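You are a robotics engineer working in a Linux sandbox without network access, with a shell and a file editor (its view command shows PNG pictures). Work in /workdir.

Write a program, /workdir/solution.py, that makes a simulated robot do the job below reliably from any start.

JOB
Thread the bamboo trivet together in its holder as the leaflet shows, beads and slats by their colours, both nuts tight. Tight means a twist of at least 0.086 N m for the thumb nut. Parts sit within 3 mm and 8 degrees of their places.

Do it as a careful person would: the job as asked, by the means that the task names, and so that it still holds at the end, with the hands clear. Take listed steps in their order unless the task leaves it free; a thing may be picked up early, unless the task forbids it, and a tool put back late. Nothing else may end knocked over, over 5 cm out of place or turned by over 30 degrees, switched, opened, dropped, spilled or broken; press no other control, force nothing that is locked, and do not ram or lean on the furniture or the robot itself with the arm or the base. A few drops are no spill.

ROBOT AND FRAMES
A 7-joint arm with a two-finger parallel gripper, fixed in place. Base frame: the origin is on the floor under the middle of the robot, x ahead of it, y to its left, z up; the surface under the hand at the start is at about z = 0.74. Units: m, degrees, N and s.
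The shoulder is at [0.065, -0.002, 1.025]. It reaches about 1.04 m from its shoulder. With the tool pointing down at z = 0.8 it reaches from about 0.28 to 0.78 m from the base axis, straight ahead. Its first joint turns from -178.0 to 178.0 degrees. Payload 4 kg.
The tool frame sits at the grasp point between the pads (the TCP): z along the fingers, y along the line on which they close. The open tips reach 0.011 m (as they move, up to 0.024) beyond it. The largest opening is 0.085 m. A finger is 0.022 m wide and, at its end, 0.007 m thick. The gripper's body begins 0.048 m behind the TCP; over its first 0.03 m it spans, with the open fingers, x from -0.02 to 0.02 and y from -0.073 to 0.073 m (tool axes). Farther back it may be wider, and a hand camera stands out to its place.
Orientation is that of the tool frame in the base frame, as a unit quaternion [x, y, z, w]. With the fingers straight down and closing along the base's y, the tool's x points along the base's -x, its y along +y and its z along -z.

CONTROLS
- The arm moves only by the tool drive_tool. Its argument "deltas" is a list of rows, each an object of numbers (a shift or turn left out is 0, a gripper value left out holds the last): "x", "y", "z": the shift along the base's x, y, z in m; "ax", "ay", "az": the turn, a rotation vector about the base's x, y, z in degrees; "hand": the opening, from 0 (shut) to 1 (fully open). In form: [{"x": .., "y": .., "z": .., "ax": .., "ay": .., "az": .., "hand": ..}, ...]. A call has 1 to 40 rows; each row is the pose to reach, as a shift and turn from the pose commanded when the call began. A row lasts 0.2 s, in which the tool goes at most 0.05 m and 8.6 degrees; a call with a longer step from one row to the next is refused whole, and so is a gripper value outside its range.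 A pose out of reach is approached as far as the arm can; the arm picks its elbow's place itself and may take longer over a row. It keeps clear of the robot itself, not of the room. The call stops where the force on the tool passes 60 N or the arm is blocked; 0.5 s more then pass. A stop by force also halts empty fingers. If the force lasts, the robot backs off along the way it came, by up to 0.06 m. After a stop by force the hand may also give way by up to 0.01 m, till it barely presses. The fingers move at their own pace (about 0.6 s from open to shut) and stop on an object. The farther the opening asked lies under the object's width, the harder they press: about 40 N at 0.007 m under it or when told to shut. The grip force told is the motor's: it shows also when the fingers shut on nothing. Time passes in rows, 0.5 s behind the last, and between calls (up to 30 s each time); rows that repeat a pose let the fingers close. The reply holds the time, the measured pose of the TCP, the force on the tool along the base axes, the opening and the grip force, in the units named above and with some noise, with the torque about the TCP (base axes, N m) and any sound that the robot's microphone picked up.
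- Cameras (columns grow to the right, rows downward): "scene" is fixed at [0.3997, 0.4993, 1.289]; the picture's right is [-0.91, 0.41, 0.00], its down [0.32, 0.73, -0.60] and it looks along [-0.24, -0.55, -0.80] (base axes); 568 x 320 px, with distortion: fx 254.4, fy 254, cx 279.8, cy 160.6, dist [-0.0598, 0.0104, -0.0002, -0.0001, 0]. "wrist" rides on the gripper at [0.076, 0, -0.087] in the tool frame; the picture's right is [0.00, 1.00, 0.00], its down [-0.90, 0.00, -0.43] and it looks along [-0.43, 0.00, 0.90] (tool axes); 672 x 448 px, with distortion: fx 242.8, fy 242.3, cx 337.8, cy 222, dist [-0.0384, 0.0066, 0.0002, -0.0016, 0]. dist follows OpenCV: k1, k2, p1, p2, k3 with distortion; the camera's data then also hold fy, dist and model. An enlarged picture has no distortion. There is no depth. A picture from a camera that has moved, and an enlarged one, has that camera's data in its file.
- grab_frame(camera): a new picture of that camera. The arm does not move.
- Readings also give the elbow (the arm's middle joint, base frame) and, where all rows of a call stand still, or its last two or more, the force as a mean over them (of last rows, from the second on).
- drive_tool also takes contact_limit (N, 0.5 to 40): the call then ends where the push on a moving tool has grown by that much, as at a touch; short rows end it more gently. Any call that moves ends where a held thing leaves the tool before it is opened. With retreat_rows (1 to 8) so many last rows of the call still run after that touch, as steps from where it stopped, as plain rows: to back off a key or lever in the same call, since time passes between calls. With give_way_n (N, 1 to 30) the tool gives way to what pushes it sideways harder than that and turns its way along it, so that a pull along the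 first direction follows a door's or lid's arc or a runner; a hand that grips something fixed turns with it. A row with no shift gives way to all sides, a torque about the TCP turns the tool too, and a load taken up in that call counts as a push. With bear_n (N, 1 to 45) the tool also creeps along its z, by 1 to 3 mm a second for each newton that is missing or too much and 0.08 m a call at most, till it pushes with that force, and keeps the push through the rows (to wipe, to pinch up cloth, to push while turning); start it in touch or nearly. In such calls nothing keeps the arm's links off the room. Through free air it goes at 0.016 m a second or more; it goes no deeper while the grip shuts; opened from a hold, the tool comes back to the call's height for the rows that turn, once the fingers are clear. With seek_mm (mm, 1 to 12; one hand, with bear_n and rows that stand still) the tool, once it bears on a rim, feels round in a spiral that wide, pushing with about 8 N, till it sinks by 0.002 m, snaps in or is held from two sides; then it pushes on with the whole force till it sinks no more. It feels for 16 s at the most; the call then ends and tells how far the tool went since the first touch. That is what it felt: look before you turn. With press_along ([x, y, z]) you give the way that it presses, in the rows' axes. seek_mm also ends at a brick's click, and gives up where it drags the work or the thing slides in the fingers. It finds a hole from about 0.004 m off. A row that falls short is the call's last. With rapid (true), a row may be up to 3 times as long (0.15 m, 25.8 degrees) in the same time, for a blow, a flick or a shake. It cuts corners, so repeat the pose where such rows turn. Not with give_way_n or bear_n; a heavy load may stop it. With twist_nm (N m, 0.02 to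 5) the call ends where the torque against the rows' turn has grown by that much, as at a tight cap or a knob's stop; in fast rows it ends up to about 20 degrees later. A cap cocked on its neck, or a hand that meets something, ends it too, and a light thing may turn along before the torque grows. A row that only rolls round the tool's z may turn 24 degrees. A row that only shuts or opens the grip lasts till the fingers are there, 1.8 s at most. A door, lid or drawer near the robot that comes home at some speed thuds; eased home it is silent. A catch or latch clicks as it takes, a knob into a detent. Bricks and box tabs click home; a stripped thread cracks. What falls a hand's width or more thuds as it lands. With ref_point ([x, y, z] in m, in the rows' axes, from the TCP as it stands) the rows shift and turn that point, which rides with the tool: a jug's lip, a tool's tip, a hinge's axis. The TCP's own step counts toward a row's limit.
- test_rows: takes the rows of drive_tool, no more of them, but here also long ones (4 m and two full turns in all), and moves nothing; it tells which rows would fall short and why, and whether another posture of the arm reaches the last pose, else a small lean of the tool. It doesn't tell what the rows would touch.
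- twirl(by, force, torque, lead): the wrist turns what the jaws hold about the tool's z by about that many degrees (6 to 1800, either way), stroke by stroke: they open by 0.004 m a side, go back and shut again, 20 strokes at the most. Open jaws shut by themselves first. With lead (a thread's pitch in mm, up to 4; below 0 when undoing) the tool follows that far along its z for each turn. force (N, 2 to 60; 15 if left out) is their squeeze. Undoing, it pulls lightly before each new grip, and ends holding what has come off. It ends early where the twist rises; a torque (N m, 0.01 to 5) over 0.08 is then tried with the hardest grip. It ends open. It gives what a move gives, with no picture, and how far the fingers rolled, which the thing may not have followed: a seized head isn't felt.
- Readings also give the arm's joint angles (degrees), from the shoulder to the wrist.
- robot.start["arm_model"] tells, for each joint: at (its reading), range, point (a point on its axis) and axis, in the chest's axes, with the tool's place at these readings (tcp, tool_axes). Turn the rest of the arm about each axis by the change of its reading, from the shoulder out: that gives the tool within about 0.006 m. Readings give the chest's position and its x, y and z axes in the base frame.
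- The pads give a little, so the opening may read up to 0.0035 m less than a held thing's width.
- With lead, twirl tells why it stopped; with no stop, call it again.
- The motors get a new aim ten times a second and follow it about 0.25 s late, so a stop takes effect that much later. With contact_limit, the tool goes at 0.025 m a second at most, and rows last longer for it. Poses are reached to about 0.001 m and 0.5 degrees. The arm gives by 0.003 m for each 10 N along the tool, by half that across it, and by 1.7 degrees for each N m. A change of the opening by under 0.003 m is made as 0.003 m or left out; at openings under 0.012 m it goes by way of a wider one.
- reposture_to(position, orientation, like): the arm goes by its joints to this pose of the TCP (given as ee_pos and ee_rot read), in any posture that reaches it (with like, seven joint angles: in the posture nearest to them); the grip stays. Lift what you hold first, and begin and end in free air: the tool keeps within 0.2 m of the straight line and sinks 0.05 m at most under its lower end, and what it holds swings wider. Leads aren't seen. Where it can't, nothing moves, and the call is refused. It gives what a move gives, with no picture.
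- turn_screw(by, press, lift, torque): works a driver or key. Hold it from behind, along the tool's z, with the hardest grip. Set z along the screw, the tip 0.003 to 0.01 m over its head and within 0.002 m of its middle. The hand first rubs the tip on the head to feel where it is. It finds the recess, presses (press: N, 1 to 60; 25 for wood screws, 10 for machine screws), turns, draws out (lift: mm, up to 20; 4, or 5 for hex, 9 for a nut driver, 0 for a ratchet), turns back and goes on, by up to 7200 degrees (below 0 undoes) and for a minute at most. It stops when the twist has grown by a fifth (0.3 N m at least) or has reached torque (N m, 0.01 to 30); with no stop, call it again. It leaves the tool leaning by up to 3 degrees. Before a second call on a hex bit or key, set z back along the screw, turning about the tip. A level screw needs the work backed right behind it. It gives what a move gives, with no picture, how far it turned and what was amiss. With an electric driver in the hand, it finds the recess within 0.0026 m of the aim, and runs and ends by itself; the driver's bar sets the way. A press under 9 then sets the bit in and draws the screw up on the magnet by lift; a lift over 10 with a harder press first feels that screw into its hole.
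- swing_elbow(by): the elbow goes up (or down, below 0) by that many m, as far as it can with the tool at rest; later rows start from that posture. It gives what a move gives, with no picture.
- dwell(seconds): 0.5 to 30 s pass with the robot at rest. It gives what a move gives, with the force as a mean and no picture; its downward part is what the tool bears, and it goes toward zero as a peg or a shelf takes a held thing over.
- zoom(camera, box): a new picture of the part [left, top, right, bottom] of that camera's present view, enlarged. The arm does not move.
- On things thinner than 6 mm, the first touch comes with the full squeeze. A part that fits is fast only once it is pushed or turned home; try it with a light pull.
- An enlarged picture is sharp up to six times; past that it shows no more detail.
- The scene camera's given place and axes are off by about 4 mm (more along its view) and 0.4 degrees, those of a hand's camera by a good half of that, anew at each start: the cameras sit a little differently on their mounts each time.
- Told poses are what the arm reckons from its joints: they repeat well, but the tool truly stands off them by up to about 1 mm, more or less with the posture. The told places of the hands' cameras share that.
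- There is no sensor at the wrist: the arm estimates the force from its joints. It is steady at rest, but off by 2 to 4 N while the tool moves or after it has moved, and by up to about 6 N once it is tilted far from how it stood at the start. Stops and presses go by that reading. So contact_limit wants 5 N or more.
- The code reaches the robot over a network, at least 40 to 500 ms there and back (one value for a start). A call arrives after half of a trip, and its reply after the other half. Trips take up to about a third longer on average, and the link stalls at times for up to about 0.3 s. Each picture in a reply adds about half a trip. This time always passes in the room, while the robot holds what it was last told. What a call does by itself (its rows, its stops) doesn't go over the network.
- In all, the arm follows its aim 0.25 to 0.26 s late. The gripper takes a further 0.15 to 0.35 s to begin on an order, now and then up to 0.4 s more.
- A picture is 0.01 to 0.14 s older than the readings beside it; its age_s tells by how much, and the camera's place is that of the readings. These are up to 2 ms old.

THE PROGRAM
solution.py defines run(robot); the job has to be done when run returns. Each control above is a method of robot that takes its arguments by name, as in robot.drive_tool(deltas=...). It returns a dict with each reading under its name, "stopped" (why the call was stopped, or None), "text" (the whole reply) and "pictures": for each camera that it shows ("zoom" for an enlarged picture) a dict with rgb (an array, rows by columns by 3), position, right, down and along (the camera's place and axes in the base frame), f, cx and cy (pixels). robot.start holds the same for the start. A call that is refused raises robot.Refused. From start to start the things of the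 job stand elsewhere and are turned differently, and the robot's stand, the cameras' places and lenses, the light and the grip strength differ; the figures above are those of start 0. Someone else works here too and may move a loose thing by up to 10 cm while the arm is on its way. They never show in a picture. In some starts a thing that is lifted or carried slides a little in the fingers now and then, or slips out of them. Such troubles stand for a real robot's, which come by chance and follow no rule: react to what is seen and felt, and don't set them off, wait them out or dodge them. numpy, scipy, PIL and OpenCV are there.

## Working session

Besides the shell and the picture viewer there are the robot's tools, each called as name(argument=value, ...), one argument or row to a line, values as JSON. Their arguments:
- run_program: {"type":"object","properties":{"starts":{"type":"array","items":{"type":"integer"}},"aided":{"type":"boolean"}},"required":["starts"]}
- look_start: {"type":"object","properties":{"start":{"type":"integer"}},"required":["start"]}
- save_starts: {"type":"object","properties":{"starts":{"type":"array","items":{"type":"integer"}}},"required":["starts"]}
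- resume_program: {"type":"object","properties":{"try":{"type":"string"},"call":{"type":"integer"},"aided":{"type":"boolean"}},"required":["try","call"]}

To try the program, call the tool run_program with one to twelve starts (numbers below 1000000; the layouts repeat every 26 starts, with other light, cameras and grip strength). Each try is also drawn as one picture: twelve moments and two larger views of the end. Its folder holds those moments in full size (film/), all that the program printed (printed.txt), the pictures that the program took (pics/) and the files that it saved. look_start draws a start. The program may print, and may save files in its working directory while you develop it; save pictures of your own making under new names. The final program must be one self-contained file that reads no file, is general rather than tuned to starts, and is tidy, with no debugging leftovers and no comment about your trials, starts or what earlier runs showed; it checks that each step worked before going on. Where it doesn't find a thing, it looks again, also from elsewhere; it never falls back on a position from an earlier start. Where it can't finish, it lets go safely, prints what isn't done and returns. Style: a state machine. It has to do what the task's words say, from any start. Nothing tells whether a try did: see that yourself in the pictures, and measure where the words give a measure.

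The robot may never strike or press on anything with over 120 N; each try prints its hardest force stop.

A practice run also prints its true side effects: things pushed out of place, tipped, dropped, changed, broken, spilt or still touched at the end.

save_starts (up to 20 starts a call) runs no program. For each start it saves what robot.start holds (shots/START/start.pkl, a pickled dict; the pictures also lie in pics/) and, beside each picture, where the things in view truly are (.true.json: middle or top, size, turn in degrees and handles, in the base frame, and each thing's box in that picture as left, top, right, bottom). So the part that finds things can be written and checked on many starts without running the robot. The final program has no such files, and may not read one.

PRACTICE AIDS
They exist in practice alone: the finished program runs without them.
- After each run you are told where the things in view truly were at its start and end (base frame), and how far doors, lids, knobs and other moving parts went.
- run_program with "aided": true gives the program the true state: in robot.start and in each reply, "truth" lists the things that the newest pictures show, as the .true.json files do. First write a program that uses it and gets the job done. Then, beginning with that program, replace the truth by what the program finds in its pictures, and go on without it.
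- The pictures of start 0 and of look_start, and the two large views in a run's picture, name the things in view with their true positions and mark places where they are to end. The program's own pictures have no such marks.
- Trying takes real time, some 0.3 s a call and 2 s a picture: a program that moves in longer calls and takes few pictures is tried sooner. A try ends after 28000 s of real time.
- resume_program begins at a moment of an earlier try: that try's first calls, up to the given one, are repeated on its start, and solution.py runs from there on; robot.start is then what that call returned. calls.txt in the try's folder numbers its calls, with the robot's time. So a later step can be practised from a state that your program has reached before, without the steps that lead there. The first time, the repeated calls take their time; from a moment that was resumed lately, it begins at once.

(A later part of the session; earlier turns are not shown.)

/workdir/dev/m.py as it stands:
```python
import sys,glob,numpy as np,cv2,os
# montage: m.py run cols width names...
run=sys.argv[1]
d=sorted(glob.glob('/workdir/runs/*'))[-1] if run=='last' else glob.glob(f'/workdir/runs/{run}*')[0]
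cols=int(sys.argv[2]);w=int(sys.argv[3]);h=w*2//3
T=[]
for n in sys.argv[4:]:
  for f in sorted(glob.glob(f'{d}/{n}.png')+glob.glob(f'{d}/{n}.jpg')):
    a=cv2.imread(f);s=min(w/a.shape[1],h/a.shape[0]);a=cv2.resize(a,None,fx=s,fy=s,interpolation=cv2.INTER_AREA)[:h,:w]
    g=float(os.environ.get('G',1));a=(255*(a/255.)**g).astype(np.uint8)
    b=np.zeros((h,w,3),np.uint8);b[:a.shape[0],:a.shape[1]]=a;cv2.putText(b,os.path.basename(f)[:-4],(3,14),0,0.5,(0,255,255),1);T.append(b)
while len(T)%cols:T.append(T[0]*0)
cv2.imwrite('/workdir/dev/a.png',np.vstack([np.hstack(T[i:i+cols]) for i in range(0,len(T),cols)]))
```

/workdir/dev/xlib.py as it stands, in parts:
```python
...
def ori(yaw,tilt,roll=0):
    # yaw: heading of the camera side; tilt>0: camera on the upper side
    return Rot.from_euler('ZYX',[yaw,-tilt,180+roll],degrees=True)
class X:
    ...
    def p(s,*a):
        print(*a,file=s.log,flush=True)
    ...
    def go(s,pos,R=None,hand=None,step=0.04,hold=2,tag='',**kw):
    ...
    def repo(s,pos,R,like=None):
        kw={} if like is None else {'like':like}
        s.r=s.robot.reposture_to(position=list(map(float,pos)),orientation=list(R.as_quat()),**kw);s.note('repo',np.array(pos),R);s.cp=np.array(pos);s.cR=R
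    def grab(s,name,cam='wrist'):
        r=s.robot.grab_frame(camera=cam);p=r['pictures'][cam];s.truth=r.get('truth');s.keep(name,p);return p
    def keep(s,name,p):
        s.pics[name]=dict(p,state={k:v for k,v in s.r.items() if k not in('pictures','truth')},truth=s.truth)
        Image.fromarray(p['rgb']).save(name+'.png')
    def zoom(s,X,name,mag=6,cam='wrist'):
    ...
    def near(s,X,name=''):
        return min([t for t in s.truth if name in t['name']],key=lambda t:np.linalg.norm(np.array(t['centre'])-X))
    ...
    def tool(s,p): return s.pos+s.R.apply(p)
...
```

```bash
cd /workdir; sed -e 's/ q \[[^]]*\]//' -e 's/the force on the tool.*//' -e 's/\] \[[^]]*\] F/] F/' runs/010*/log.txt | awk '/==|T |enter|lower|thud|sound|stopped/' | cut -c1-200; tail -2 runs/010*/calls.txt
```

```text
== 1 cream bead [0.715 0.125 0.747]
   T cream bead [0.541, -0.12, 0.927] -68.0 0 [ 0.5401 -0.1195  0.9273]
enter(0, 0) 36.6 [0.5297, -0.1202, 0.9036] err [ 0.3 -0.2  0.2] F [0.25, -2.01, -0.53] w 0.0127 29.5  
lower(0, 0) 42.1 [0.5295, -0.1202, 0.7984] err [ 0.1 -0.2  0. ] F [-1.07, -0.38, 1.2] w 0.0127 29.8  
   T cream bead [0.54, -0.12, 0.773] -69.0 0 [ 0.5392 -0.12    0.773 ]
== 2 cream bead [0.613 0.011 0.747]
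   T cream bead [0.54, -0.23, 0.927] 36.0 0 [ 0.5401 -0.2296  0.9275]
enter(0, 0) 73.0 [0.5308, -0.23, 0.9248] err [ 0.6 -0.  21.4] F [-0.8, -1.4, -0.1] w 0.0137 30.0 stopped in row 11: 
enter(-1, 0) 76.3 [0.5292, -0.2299, 0.9243] err [-0.1  0.1 20.9] F [-0.7, -0.9, -0.2] w 0.0137 29.8 stopped in row 4: 
enter(0, 1) 79.4 [0.5304, -0.2293, 0.9246] err [ 0.2 -0.2 21.2] F [0.0, -1.1, 0.3] w 0.0137 29.7 stopped in row 4: 
enter(0, -1) 82.6 [0.5307, -0.2304, 0.9247] err [ 0.5  0.5 21.3] F [-0.1, -1.8, -0.2] w 0.0137 29.9 stopped in row 4: 
enter(1, 0) 85.8 [0.5316, -0.2303, 0.9249] err [ 0.5 -0.3 21.5] F [0.1, -2.3, 1.2] w 0.0137 29.9 stopped in row 4: 
enter(-1, 1) 90.4 [0.5295, -0.2293, 0.9028] err [ 0.2 -0.2 -0.6] F [-0.21, -1.61, 0.52] w 0.0137 29.9  
lower(0, 0) 96.1 [0.5301, -0.2301, 0.7979] err [-0.1 -0.1 -0.5] F [-0.33, -1.63, 1.05] w 0.0137 29.5  
   T cream bead [0.54, -0.23, 0.773] 32.0 0 [ 0.54  -0.23   0.773]
== 3 dark slat [ 0.549 -0.409  0.75 ]
   T dark slat [0.54, -0.175, 0.93] -90.0 0 [ 0.5398 -0.1752  0.9298]
enter(0, 0) 129.1 [0.54, -0.1747, 0.9029] err [ 0.   0.3 -0.1] F [0.77, 1.02, -0.9] w 0.014 29.9  
lower(0, 0) 133.2 [0.5397, -0.1746, 0.8377] err [-0.3  0.4 -0.3] F [0.74, 0.63, -0.64] w 0.014 29.5  
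   T dark slat [0.54, -0.174, 0.79] -90.0 0 [ 0.54  -0.175  0.79 ]
== 4 black bead [0.59  0.23  0.755]
   T black bead [0.539, -0.12, 0.927] 27.0 2 [ 0.54   -0.1199  0.9269]
enter(0, 0) 172.7 [0.5311, -0.1198, 0.9033] err [ 0.1  0.2 -0.1] F [0.59, -0.04, 0.34] w 0.0133 29.7  
lower(0, 0) 177.0 [0.5311, -0.1201, 0.8286] err [ 0.1 -0.1 -0.8] F [-0.13, -0.17, 0.22] w 0.0133 29.8  
   T black bead [0.54, -0.12, 0.807] 24.0 0 [ 0.5408 -0.12    0.807 ]
== 5 black bead [0.647 0.09  0.747]
   T trivet frame [0.54, -0.175, 0.827] -90.0 0 [ 0.5399 -0.2295  0.9273]
enter(0, 0) 210.5 [0.5298, -0.274, 0.9031] err [-0.4 -0.  -0.3] F [0.56, -0.29, -0.23] w 0.0 21.5  
lower(0, 0) 214.8 [0.5308, -0.2743, 0.8294] err [ 0.6 -0.3  0. ] F [0.01, -1.77, -0.14] w 0.0 22.7  
   T black bead [0.54, -0.12, 0.807] 24.0 0 [ 0.54  -0.274  0.807]
== 6 pale slat [ 0.453 -0.397  0.75 ]
   T pale slat [0.54, -0.174, 0.93] -90.0 0 [ 0.5394 -0.1747  0.9298]
enter(0, 0) 249.2 [0.5403, -0.1756, 0.9026] err [ 0.3  0.2 -0.4] F [0.77, 0.66, -0.91] w 0.014 29.6  
lower(0, 0) 252.9 [0.5401, -0.1756, 0.8427] err [ 0.1  0.2 -0.3] F [1.63, 1.1, 1.4] w 0.014 29.5  
   T pale slat [0.54, -0.175, 0.821] -90.0 3 [ 0.54   -0.1758  0.824 ]
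== 7 cream bead [0.635 0.23  0.755]
   T cream bead [0.54, -0.119, 0.927] 0.0 0 [ 0.5399 -0.1192  0.9268]
enter(0, 0) 291.7 [0.5312, -0.1209, 0.9241] err [ 1.  -0.1 20.7] F [-0.2, 0.4, 0.4] w 0.014 30.1 stopped in row 11: 
enter(-1, 0) 294.9 [0.5304, -0.1206, 0.9242] err [ 1.1  0.2 20.8] F [-0.6, -1.6, 2.2] w 0.014 29.5 stopped in row 4: 
enter(0, 1) 297.9 [0.5312, -0.12, 0.9243] err [ 1.  -0.1 20.9] F [0.4, -1.6, 2.2] w 0.014 30.3 stopped in row 4: 
enter(0, -1) 301.1 [0.5309, -0.1212, 0.9241] err [ 0.7  0.5 20.7] F [-0.1, -1.1, 1.5] w 0.014 29.7 stopped in row 4: 
enter(1, 0) 304.3 [0.5322, -0.1209, 0.9242] err [ 1.1 -0.1 20.8] F [0.1, 0.0, 1.4] w 0.014 30.1 stopped in row 4: 
enter(-1, 1) 307.4 [0.5298, -0.1195, 0.9237] err [ 0.5  0.4 20.3] F [0.6, -1.5, 0.5] w 0.014 29.9 stopped in row 4: 
enter(-1, -1) 310.6 [0.5297, -0.1209, 0.9241] err [ 0.4  0.8 20.7] F [-0.6, -1.2, 1.3] w 0.014 30.5 stopped in row 4: 
enter(1, 1) 313.7 [0.5324, -0.12, 0.9242] err [ 1.3 -0.1 20.8] F [-0.9, -0.7, 0.8] w 0.014 30.0 stopped in row 4: 
enter(1, -1) 316.9 [0.5325, -0.121, 0.9243] err [ 1.4  0.7 20.9] F [0.0, 1.0, -0.8] w 0.014 29.8 stopped in row 4: 
enter(-2, 0) 320.1 [0.5294, -0.1209, 0.9241] err [ 1.  -0.1 20.7] F [0.3, -1.1, 1.8] w 0.014 29.2 stopped in row 4: 
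enter(2, 0) 323.3 [0.5327, -0.1207, 0.9242] err [ 0.7  0.1 20.8] F [1.2, -1.2, 0.6] w 0.014 29.7 stopped in row 4: 
enter(0, 2) 326.4 [0.5306, -0.1193, 0.924] err [ 0.4 -0.3 20.6] F [0.5, -0.1, 0.5] w 0.014 30.0 stopped in row 4: 
enter(0, -2) 329.6 [0.5306, -0.1217, 0.9242] err [ 0.4  0.9 20.8] F [-0.4, 1.9, 0.9] w 0.014 29.6 stopped in row 4: 
157 329.6 s drive_tool
158 330.0 s grab_frame
```

```bash
cd /workdir; cat > dev/e3.py <<'E'
def main(x):
    R=ori(0,37);G=np.array([-0.005,0,0.023]);P=np.array([0.54,-0.1205,0.907])
    x.cp=x.pos;x.cR=R
    rng=np.random.default_rng(0)
    for i in range(24):
        o=rng.uniform(-1.3,1.3,2).round(1)
        Q=P+[o[0]/1000,o[1]/1000,0]
        x.go(Q-R.apply(G),R,step=0.005,hold=1)
        x.zoom(x.tool(G),f'z{i:02d}',6);p0=x.tool(G)
        x.go(Q-[0,0,0.010]-R.apply(G),R,step=0.002,contact_limit=7,hold=1)
        f=x.near(P,'frame');b=x.near(P,'bead')
        x.p('#',i,o,np.round((p0-P)*1000,1),np.round((x.tool(G)-P)*1000,1),'STOP' if x.r['stopped'] else 'ok',b['centre'],b['tilt'],f['centre'],f['tilt'])
        x.go(Q-R.apply(G),R,step=0.005,hold=0)
E
cat dev/xlib.py dev/e3.py > solution.py
```

```text
(no output)
```

resume_program(
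  try="010_start9",
  call=158,
  aided=true,
)

```text
start 9: the program ran to its end; ended at 460 s after 96 calls; force stops 0; side effects: st bead20 is still touched; picture: runs/011_start9/film.png
truly, at the start (base frame, m): cream bead middle [0.715, 0.125, 0.747], turned -68.0 degrees; cream bead middle [0.613, 0.011, 0.747], turned 37.0 degrees; dark slat middle [0.549, -0.409, 0.75], turned -82.0 degrees; black bead middle [0.59, 0.23, 0.755], turned 0.0 degrees; black bead middle [0.647, 0.09, 0.747], turned 55.0 degrees; pale slat middle [0.453, -0.397, 0.75], turned -89.0 degrees; cream bead middle [0.635, 0.23, 0.755], turned 0.0 degrees; cream bead middle [0.562, 0.11, 0.747], turned 155.0 degrees; dark slat middle [0.605, -0.387, 0.75], turned 85.0 degrees; black bead middle [0.48, 0.276, 0.747], turned 144.0 degrees; black bead middle [0.424, 0.008, 0.747], turned -152.0 degrees; pale slat middle [0.629, -0.184, 0.75], turned 116.0 degrees; thumb nut middle [0.5, 0.23, 0.754], turned 0.0 degrees; thumb nut middle [0.374, 0.117, 0.746], turned 18.0 degrees; bead board middle [0.59, 0.205, 0.747], turned -90.0 degrees; trivet frame middle [0.54, -0.175, 0.827], turned -90.0 degrees
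truly, at the end (base frame, m): dark slat middle [0.541, -0.175, 0.79], turned -90.0 degrees; black bead middle [0.543, -0.12, 0.807], turned 24.0 degrees; black bead middle [0.559, 0.077, 0.747], turned 55.0 degrees; pale slat middle [0.544, -0.175, 0.821], turned -90.0 degrees; cream bead middle [0.549, -0.12, 0.908], turned 0.0 degrees; cream bead middle [0.562, 0.11, 0.747], turned 155.0 degrees; dark slat middle [0.605, -0.387, 0.75], turned 85.0 degrees; black bead middle [0.48, 0.276, 0.747], turned 144.0 degrees; black bead middle [0.424, 0.008, 0.747], turned -152.0 degrees; pale slat middle [0.629, -0.184, 0.75], turned 116.0 degrees; thumb nut middle [0.5, 0.23, 0.754], turned 0.0 degrees; thumb nut middle [0.374, 0.117, 0.746], turned 18.0 degrees; trivet frame middle [0.544, -0.175, 0.828], turned -90.0 degrees; bead board middle [0.59, 0.205, 0.747], turned -90.0 degrees
```

```bash
cd /workdir; grep '#' runs/011*/log.txt; python3 -c "
import cv2,numpy as np
L=[l for l in open('runs/011_start9/log.txt') if l[0]=='#']
T=[]
for i in range(24):
    a=cv2.imread(f'runs/011_start9/z{i:02d}.png')[240-50:240+50,316-50:316+50];a=cv2.resize(a,None,fx=2,fy=2,interpolation=cv2.INTER_CUBIC);a=(255*(a/255.)**.6).astype('uint8')
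    cv2.putText(a,f'{i} '+('STOP' if 'STOP' in L[i] else 'ok'),(3,14),0,.5,(0,255,255));T.append(a)
cv2.imwrite('dev/a.png',np.vstack([np.hstack(T[i:i+8]) for i in (0,8,16)]))"
```

```text
# 0 [ 0.4 -0.6] [-0.3 -1.7 -0.2] [ 1.3 -0.7 -4.5] STOP [0.54, -0.122, 0.907] 1 [0.54, -0.176, 0.828] 0
# 1 [-1.2 -1.3] [-1.4 -2.2 -0.4] [-0.3 -0.8 -4.4] STOP [0.539, -0.123, 0.907] 1 [0.539, -0.176, 0.828] 1
# 2 [0.8 1.1] [ 1.1 -0.1 -0.1] [ 0.5  0.  -9.8] ok [0.541, -0.121, 0.907] 1 [0.54, -0.175, 0.828] 0
# 3 [0.3 0.6] [-0.4 -0.8  0.3] [ 1.4 -0.7 -4.1] STOP [0.54, -0.121, 0.908] 1 [0.54, -0.175, 0.827] 0
# 4 [0.1 1.1] [ 1.  -0.3  0. ] [ 1.8 -0.  -4.2] STOP [0.542, -0.121, 0.907] 0 [0.54, -0.175, 0.828] 0
# 5 [ 0.8 -1.3] [ 1.8 -1.5  0. ] [ 2.2 -0.9 -4.2] STOP [0.542, -0.122, 0.907] 0 [0.541, -0.176, 0.828] 1
# 6 [ 0.9 -1.2] [ 1.6 -2.3 -0.6] [ 2.4 -1.  -3.9] STOP [0.542, -0.123, 0.907] 0 [0.541, -0.176, 0.829] 1
# 7 [ 0.6 -0.8] [ 2.1 -1.9 -0.4] [ 2.  -0.9 -4.3] STOP [0.543, -0.123, 0.907] 0 [0.541, -0.176, 0.828] 1
# 8 [0.9 0.1] [ 1.4 -1.3 -0.2] [ 1.9 -0.6 -4.3] STOP [0.542, -0.122, 0.907] 0 [0.541, -0.176, 0.828] 1
# 9 [-0.5 -0.2] [ 0.6 -0.7 -0.2] [ 0.7 -1.  -4.3] STOP [0.541, -0.121, 0.907] 0 [0.541, -0.175, 0.828] 0
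# 10 [-1.2 -1. ] [ 0.  -1.9 -0.2] [-0.  -0.8 -4.1] STOP [0.54, -0.122, 0.907] 0 [0.54, -0.176, 0.828] 1
# 11 [0.4 0.4] [ 1.1 -1.  -0.4] [ 2.  -0.7 -4.5] STOP [0.542, -0.122, 0.907] 0 [0.541, -0.176, 0.828] 1
# 12 [ 0.3 -0.3] [ 1.3 -0.6  0.1] [ 2.8 -0.5 -4.2] STOP [0.542, -0.121, 0.908] 0 [0.541, -0.175, 0.828] 1
# 13 [1.3 1.3] [ 4.   1.1 -0.2] [  3.9   1.1 -10. ] ok [0.544, -0.119, 0.907] 0 [0.542, -0.175, 0.828] 1
# 14 [0.5 0.4] [ 3.1 -0.1  0.1] [ 4.1 -0.1 -4.1] STOP [0.543, -0.121, 0.908] 0 [0.542, -0.175, 0.828] 1
# 15 [ 0.5 -0.3] [ 4.4 -0.4 -0. ] [ 4.3 -0.3 -4.6] STOP [0.545, -0.121, 0.907] 1 [0.542, -0.175, 0.828] 2
# 16 [-0.9  0.6] [ 2.7 -0.3  0.5] [ 2.6  0.2 -9.4] ok [0.543, -0.121, 0.908] 1 [0.541, -0.175, 0.828] 1
# 17 [ 0.1 -0.5] [ 3.8 -0.7  0.7] [ 4.5 -0.4 -4.2] STOP [0.544, -0.121, 0.908] 0 [0.542, -0.176, 0.828] 1
# 18 [-0.  1.] [4.8 0.8 0.3] [ 5.6  0.9 -4.4] STOP [0.545, -0.12, 0.908] 1 [0.542, -0.175, 0.828] 2
# 19 [ 1.1 -0.4] [ 6.2 -0.7  0.5] [ 7.7 -0.5 -4. ] STOP [0.546, -0.121, 0.908] 1 [0.543, -0.175, 0.828] 2
# 20 [ 0.2 -0.5] [ 7.  -0.7  0.5] [ 8.2 -0.3 -4.2] STOP [0.548, -0.121, 0.908] 2 [0.544, -0.175, 0.828] 3
# 21 [ 0.2 -0.4] [ 7.9 -0.2  0.5] [ 8.6 -0.1 -4.2] STOP [0.548, -0.121, 0.908] 2 [0.544, -0.175, 0.828] 3
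# 22 [-0.3  1. ] [7.8 0.8 0.8] [ 7.8  0.9 -4.2] STOP [0.548, -0.12, 0.908] 2 [0.544, -0.175, 0.828] 3
# 23 [-0.7  0.3] [7.7 0.8 0.2] [ 8.4  0.7 -4. ] STOP [0.548, -0.12, 0.908] 2 [0.544, -0.175, 0.828] 3
```

View /workdir/dev/a.png

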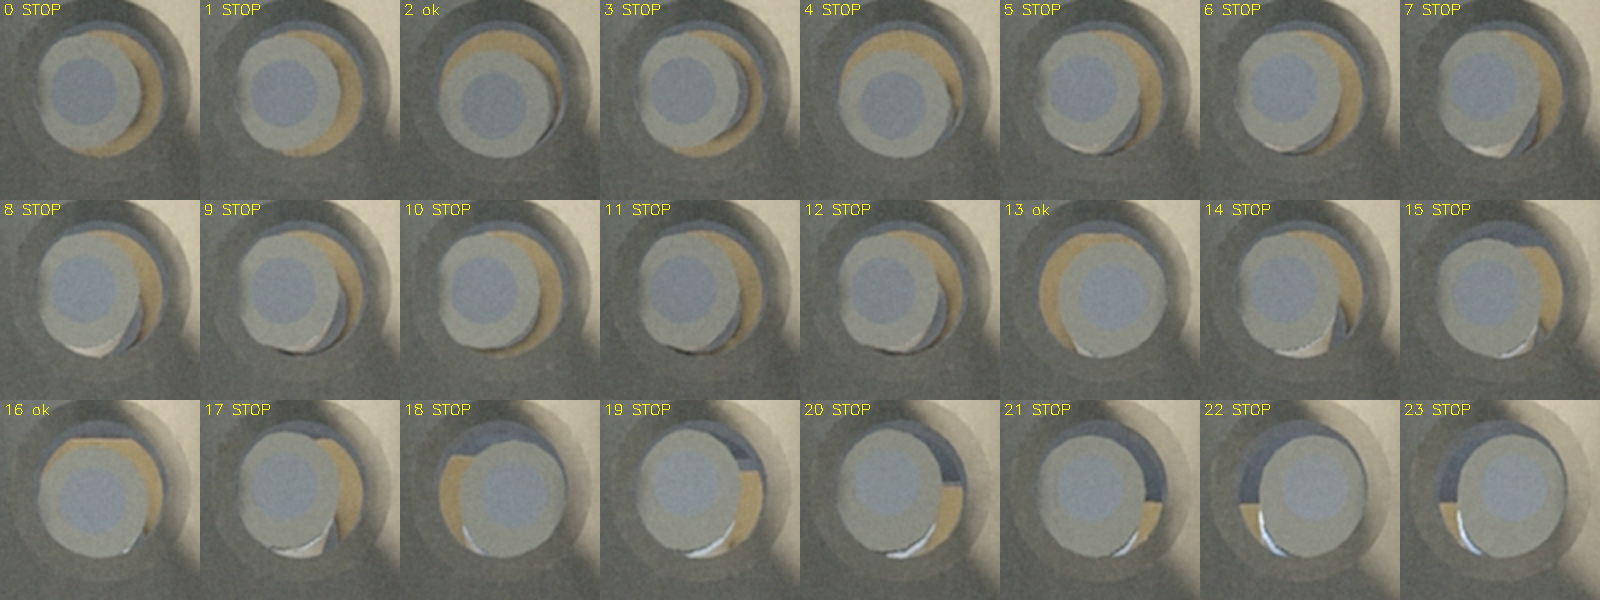

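```bash
cd /workdir; ls runs/011_start9/pics | head -5; df -h . | tail -1
python3 - <<'E'
s=open('dev/xlib.py').read()
s=s.replace("""        s.pics[name]=dict(p,state=""","""        s.pics[name]=dict(p,rgb=None,state=""")
open('dev/xlib.py','w').write(s)
E
cat > dev/e4.py <<'E'
def main(x):
    C=np.array([.076,0,-.087]);known={}
    def cam(c,R,**k): x.go(np.array(c)-R.apply(C),R,step=0.045,hold=1,**k)
    def learn():
        for t in x.truth: known[(t['name'],tuple(t['centre']))]=t
    def box(name,b):
        r=x.robot.zoom(camera='wrist',box=b);x.truth=r['truth'];x.keep(name,r['pictures']['zoom']);learn()
    ST=[((0.48,0.14,1.19),5),((0.66,0.14,1.19),25),((0.66,-0.40,1.19),25),((0.48,-0.40,1.19),5)]
    R=ori(0,5);x.repo(np.array(ST[0][0])-R.apply(C),R,like=[-15,0,0,90,0,80,0])
    for i,(c,t) in enumerate(ST):
        if i: cam(c,ori(0,t))
        x.grab(f's{i}');learn()
        for j,(u,v) in enumerate([(141,0),(327,0),(141,122),(327,122)]): box(f's{i}t{j}',[u,v,u+207,v+138])
        if i in(0,3): box(f'fing{i}',[192,200,480,392])
        if i==1:
            cam((0.60,0.14,1.19),ori(15,52));x.grab('leafw');learn()
            L=[t for t in known.values() if t['name']=='leaflet']
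            x.zoom(np.array(L[0]['centre'])-[.03,0,0] if L else [0.87,.3,.87],'leaf',2.0)
    x.p(list(known.values()))
    pickle.dump(list(known.values()),open('known.pkl','wb'))
    rng=np.random.default_rng(int(abs(x.robot.start['ee_pos'][0])*1e4))
    F=[t for t in known.values() if t['name']=='trivet frame']
    if F:
        F=np.array(F[0]['centre']);F[2]=0.909
        cam(F+[0.018,0,0.135],ori(-90,0),hand=0.16)
        x.zoom(F+[0,.055,0],'midL');x.zoom(F-[0,.055,0],'midR');x.grab('midw')
        cam(F+[-0.02,-0.055,0.15],ori(-20,37));x.zoom(F-[0,.055,0],'rodR')
        cam(F+[-0.02,0.055,0.15],ori(-10,37));x.zoom(F+[0,.055,0],'rodL')
    cam([0.6,0.1,1.1],ori(0,37),hand=0.45)
    small=[t for t in known.values() if t['name'] in('cream bead','black bead','thumb nut') and t['centre'][1]>(F[1]+0.19 if len(F) else 0.05) and 0.47<np.hypot(*t['centre'][:2]) and t['centre'][0]<0.78]
    rng.shuffle(small)
    pick=[t for t in small if t['tilt']>20]
    for n in('cream bead','black bead','thumb nut'):
        pick+=[t for t in small if t['name']==n and t['tilt']<20][:1]
    for i,t in enumerate(pick):
        B=np.array(t['centre']);az=np.degrees(np.arctan2(B[1],B[0]-.06));u=np.array([np.cos(np.radians(az)),np.sin(np.radians(az)),0])
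        B2=B+np.r_[rng.normal(0,.002,2),0]
        cam(B2-0.10*u+[0,0,0.21],ori(az,37 if np.hypot(*B[:2])>.6 else 20));x.zoom(B2,f'A{i}',5)
        cam(B2+[0,0,0.175],ori(az,37));x.zoom(B2,f'B{i}',5)
        x.pics[f'A{i}']['part']=x.pics[f'B{i}']['part']=t
E
cat dev/xlib.py dev/e4.py > solution.py
```

```text
194_wrist.json
194_wrist.png
196_zoom.json
196_zoom.png
200_zoom.json
/dev/vda        252G  1.6G   80G   2% /
```

run_program(
  starts=[0,2,6,12],
  aided=true,
)

```text
start 0: the program ran to its end; ended at 61 s after 62 calls; force stops 0; side effects: none; picture: runs/012_start0/film.png
truly, at the start (base frame, m): cream bead middle [0.741, 0.215, 0.747], turned 143.0 degrees; cream bead middle [0.743, 0.009, 0.747], turned -37.0 degrees; dark slat middle [0.541, -0.372, 0.75], turned -104.0 degrees; black bead middle [0.571, 0.273, 0.746], turned -6.0 degrees; black bead middle [0.586, 0.046, 0.747], turned -147.0 degrees; pale slat middle [0.45, -0.285, 0.75], turned -109.0 degrees; cream bead middle [0.51, 0.326, 0.747], turned 146.0 degrees; cream bead middle [0.631, 0.134, 0.746], turned 3.0 degrees; dark slat middle [0.68, -0.484, 0.75], turned -101.0 degrees; black bead middle [0.545, 0.23, 0.755], turned 0.0 degrees; black bead middle [0.653, -0.013, 0.747], turned 75.0 degrees; pale slat middle [0.761, -0.357, 0.75], turned 165.0 degrees; thumb nut middle [0.503, 0.215, 0.754], turned -119.0 degrees; thumb nut middle [0.473, 0.141, 0.748], turned 162.0 degrees
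truly, at the end (base frame, m): cream bead middle [0.741, 0.215, 0.747], turned 143.0 degrees; cream bead middle [0.743, 0.009, 0.747], turned -37.0 degrees; dark slat middle [0.541, -0.372, 0.75], turned -104.0 degrees; black bead middle [0.571, 0.273, 0.746], turned -6.0 degrees; black bead middle [0.586, 0.046, 0.747], turned -147.0 degrees; pale slat middle [0.45, -0.285, 0.75], turned -109.0 degrees; cream bead middle [0.51, 0.326, 0.747], turned 146.0 degrees; cream bead middle [0.631, 0.134, 0.746], turned 3.0 degrees; dark slat middle [0.68, -0.484, 0.75], turned -101.0 degrees; black bead middle [0.545, 0.23, 0.755], turned 0.0 degrees; black bead middle [0.653, -0.013, 0.747], turned 75.0 degrees; pale slat middle [0.761, -0.357, 0.75], turned 165.0 degrees; thumb nut middle [0.503, 0.215, 0.754], turned -119.0 degrees; bead board middle [0.59, 0.205, 0.747], turned -90.0 degrees; leaflet middle [0.874, 0.355, 0.873], turned -90.0 degrees; trivet frame middle [0.54, -0.175, 0.827], turned -90.0 degrees

start 2: the program ran to its end; ended at 57 s after 50 calls; force stops 0; side effects: none; picture: runs/012_start2/film.png
truly, at the start (base frame, m): cream bead middle [0.684, 0.051, 0.755], turned 118.0 degrees; cream bead middle [0.679, -0.184, 0.747], turned -22.0 degrees; dark slat middle [0.521, -0.504, 0.75], turned 104.0 degrees; black bead middle [0.628, 0.147, 0.747], turned -93.0 degrees; black bead middle [0.586, 0.017, 0.755], turned 16.0 degrees; pale slat middle [0.434, -0.487, 0.75], turned -97.0 degrees; cream bead middle [0.635, 0.08, 0.755], turned 0.0 degrees; cream bead middle [0.756, -0.104, 0.747], turned -32.0 degrees; dark slat middle [0.618, -0.574, 0.75], turned -88.0 degrees; black bead middle [0.523, 0.09, 0.755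], turned 33.0 degrees; black bead middle [0.542, 0.006, 0.755], turned 54.0 degrees; pale slat middle [0.745, -0.39, 0.75], turned 97.0 degrees; thumb nut middle [0.385, -0.004, 0.746], turned 41.0 degrees; thumb nut middle [0.56, -0.094, 0.746], turned -98.0 degrees; bead board middle [0.59, 0.055, 0.747], turned -90.0 degrees; leaflet middle [0.846, 0.163, 0.873], turned -82.0 degrees
truly, at the end (base frame, m): cream bead middle [0.684, 0.051, 0.755], turned 118.0 degrees; cream bead middle [0.679, -0.184, 0.747], turned -22.0 degrees; black bead middle [0.628, 0.147, 0.747], turned -93.0 degrees; black bead middle [0.586, 0.017, 0.755], turned 16.0 degrees; cream bead middle [0.635, 0.08, 0.755], turned 0.0 degrees; cream bead middle [0.756, -0.104, 0.747], turned -32.0 degrees; dark slat middle [0.618, -0.574, 0.75], turned -88.0 degrees; black bead middle [0.523, 0.09, 0.755], turned 33.0 degrees; black bead middle [0.542, 0.006, 0.755], turned 54.0 degrees; pale slat middle [0.745, -0.39, 0.75], turned 97.0 degrees; thumb nut middle [0.56, -0.094, 0.746], turned -98.0 degrees; bead board middle [0.59, 0.055, 0.747], turned -90.0 degrees; trivet frame middle [0.54, -0.325, 0.827], turned -90.0 degrees; leaflet middle [0.846, 0.163, 0.873], turned -82.0 degrees

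start 6: the program ran to its end; ended at 45 s after 46 calls; force stops 0; side effects: none; picture: runs/012_start6/film.png
truly, at the start (base frame, m): cream bead middle [0.723, 0.146, 0.755], turned 52.0 degrees; dark slat middle [0.707, -0.544, 0.75], turned -97.0 degrees; black bead middle [0.601, 0.199, 0.755], turned 107.0 degrees; black bead middle [0.665, -0.043, 0.747], turned -97.0 degrees; pale slat middle [0.589, -0.488, 0.75], turned 82.0 degrees; cream bead middle [0.695, 0.188, 0.755], turned -53.0 degrees; cream bead middle [0.669, 0.101, 0.755], turned 112.0 degrees; dark slat middle [0.712, -0.309, 0.75], turned 175.0 degrees; black bead middle [0.567, 0.149, 0.755], turned -5.0 degrees; black bead middle [0.596, -0.099, 0.747], turned -25.0 degrees; pale slat middle [0.874, -0.463, 0.75], turned -20.0 degrees; thumb nut middle [0.425, -0.003, 0.746], turned 9.0 degrees; thumb nut middle [0.653, -0.12, 0.746], turned -11.0 degrees; bead board middle [0.621, 0.144, 0.747], turned -92.0 degrees; short divider middle [0.559, 0.565, 0.764], turned -90.0 degrees; short divider middle [0.595, 0.565, 0.764], turned -90.0 degrees
truly, at the end (base frame, m): cream bead middle [0.723, 0.146, 0.755], turned 52.0 degrees; cream bead middle [0.813, -0.033, 0.747], turned 83.0 degrees; dark slat middle [0.707, -0.544, 0.75], turned -97.0 degrees; black bead middle [0.665, -0.043, 0.747], turned -97.0 degrees; pale slat middle [0.589, -0.488, 0.75], turned 82.0 degrees; cream bead middle [0.695, 0.188, 0.755], turned -53.0 degrees; cream bead middle [0.669, 0.101, 0.755], turned 112.0 degrees; dark slat middle [0.712, -0.309, 0.75], turned 175.0 degrees; black bead middle [0.567, 0.149, 0.755], turned -5.0 degrees; pale slat middle [0.874, -0.463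, 0.75], turned -20.0 degrees; thumb nut middle [0.425, -0.003, 0.746], turned 9.0 degrees; thumb nut middle [0.653, -0.12, 0.746], turned -11.0 degrees; bead board middle [0.621, 0.144, 0.747], turned -92.0 degrees; trivet frame middle [0.59, -0.275, 0.827], turned -90.0 degrees; leaflet middle [0.905, 0.242, 0.873], turned -91.0 degrees

start 12: the program ran to its end; ended at 50 s after 50 calls; force stops 0; side effects: none; picture: runs/012_start12/film.png
truly, at the start (base frame, m): cream bead middle [0.7, 0.155, 0.747], turned 160.0 degrees; cream bead middle [0.602, 0.147, 0.755], turned 110.0 degrees; dark slat middle [0.54, -0.46, 0.75], turned -82.0 degrees; black bead middle [0.518, 0.095, 0.747], turned 164.0 degrees; black bead middle [0.494, 0.183, 0.755], turned -23.0 degrees; pale slat middle [0.35, -0.258, 0.75], turned 128.0 degrees; cream bead middle [0.56, 0.189, 0.755], turned 10.0 degrees; dark slat middle [0.489, -0.446, 0.75], turned -82.0 degrees; black bead middle [0.483, 0.272, 0.755], turned 121.0 degrees; black bead middle [0.453, 0.178, 0.755], turned 148.0 degrees; pale slat middle [0.638, -0.399, 0.75], turned 81.0 degrees; thumb nut middle [0.414, 0.313, 0.747], turned 21.0 degrees; thumb nut middle [0.375, 0.192, 0.747], turned 140.0 degrees; bead board middle [0.504, 0.206, 0.747], turned -113.0 degrees; short divider middle [0.509, 0.615, 0.764], turned -90.0 degrees; short divider middle [0.545, 0.615, 0.764], turned -90.0 degrees
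truly, at the end (base frame, m): cream bead middle [0.7, 0.155, 0.747], turned 160.0 degrees; cream bead middle [0.602, 0.147, 0.755], turned 110.0 degrees; dark slat middle [0.54, -0.46, 0.75], turned -82.0 degrees; black bead middle [0.518, 0.095, 0.747], turned 164.0 degrees; pale slat middle [0.35, -0.258, 0.75], turned 128.0 degrees; cream bead middle [0.56, 0.189, 0.755], turned 10.0 degrees; cream bead middle [0.68, 0.076, 0.747], turned 18.0 degrees; dark slat middle [0.489, -0.446, 0.75], turned -82.0 degrees; black bead middle [0.483, 0.272, 0.755], turned 121.0 degrees; black bead middle [0.453, 0.178, 0.755], turned 148.0 degrees; pale slat middle [0.638, -0.399, 0.75], turned 81.0 degrees; bead board middle [0.504, 0.206, 0.747], turned -113.0 degrees; short divider middle [0.509, 0.615, 0.764], turned -90.0 degrees; short divider middle [0.545, 0.615, 0.764], turned -90.0 degrees; slotted block middle [0.545, 0.615, 0.748], turned -90.0 degrees; long divider middle [0.581, 0.615, 0.764], turned -90.0 degrees
```

```bash
cd /workdir; ls -d runs/*; for d in runs/01[2-9]*; do tail -1 $d/calls.txt; stat -c %y $d/calls.txt; grep -c stopped $d/log.txt; done
```

```text
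runs/002_start1
runs/004_start1
runs/005_start1
runs/006_start1
runs/007_start9
runs/008_start9
runs/009_start9
runs/010_start9
runs/011_start9
runs/012_start0
runs/012_start12
runs/012_start2
runs/012_start6
62 60.5 s zoom
1970-01-01 00:00:00.000000000 +0000
0
50 49.7 s zoom
1970-01-01 00:00:00.000000000 +0000
0
50 57.2 s zoom
1970-01-01 00:00:00.000000000 +0000
0
46 44.8 s zoom
1970-01-01 00:00:00.000000000 +0000
0
```

```bash
cd /workdir; G=0.8 python3 dev/m.py 012_start0 4 420 s0 s1 s2 s3 leafw fing0 midL rodR A0 B0 A1 B1 A2 B2 s1t2 s1t3
```

```text
(no output)
```

View /workdir/dev/a.png

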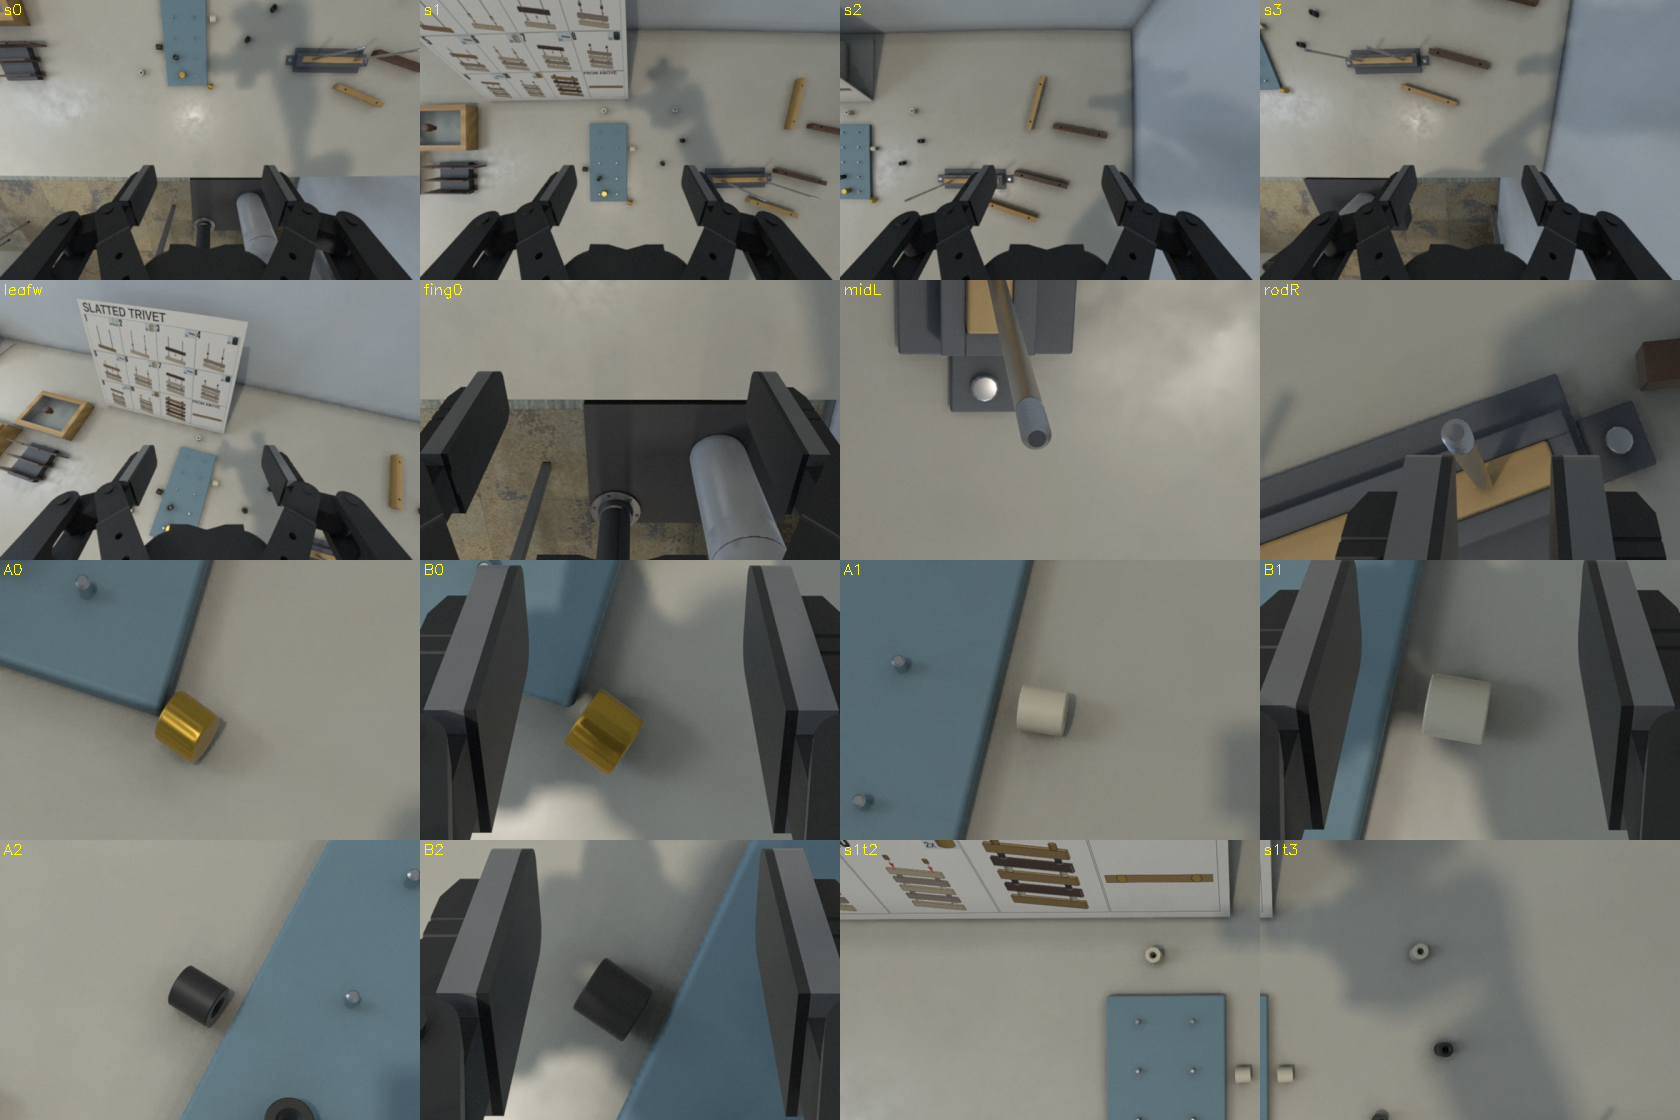

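```bash
cd /workdir; python3 - <<'E'
s=open('dev/e4.py').read()
s=s.replace("if i in(0,3): box","if i in(1,2): box")
s=s.replace("    cam([0.6,0.1,1.1],ori(0,37),hand=0.45)\n","""    sl=[t for t in known.values() if 'slat' in t['name']]
    for i,t in enumerate(sl):
        B=np.array(t['centre']);az=np.degrees(np.arctan2(B[1],B[0]-.06));u=np.array([np.cos(np.radians(az)),np.sin(np.radians(az)),0]);r=np.hypot(*B[:2])
        cam(B-0.08*u+[0,0,0.35],ori(az,37 if r>.6 else 15),hand=0.45);x.zoom(B,f'S{i}',3);x.pics[f'S{i}']['part']=t
    cam([0.6,0.1,1.1],ori(0,37),hand=0.45)
""")
open('dev/e4.py','w').write(s)
E
cat dev/xlib.py dev/e4.py > solution.py
```

```text
(no output)
```

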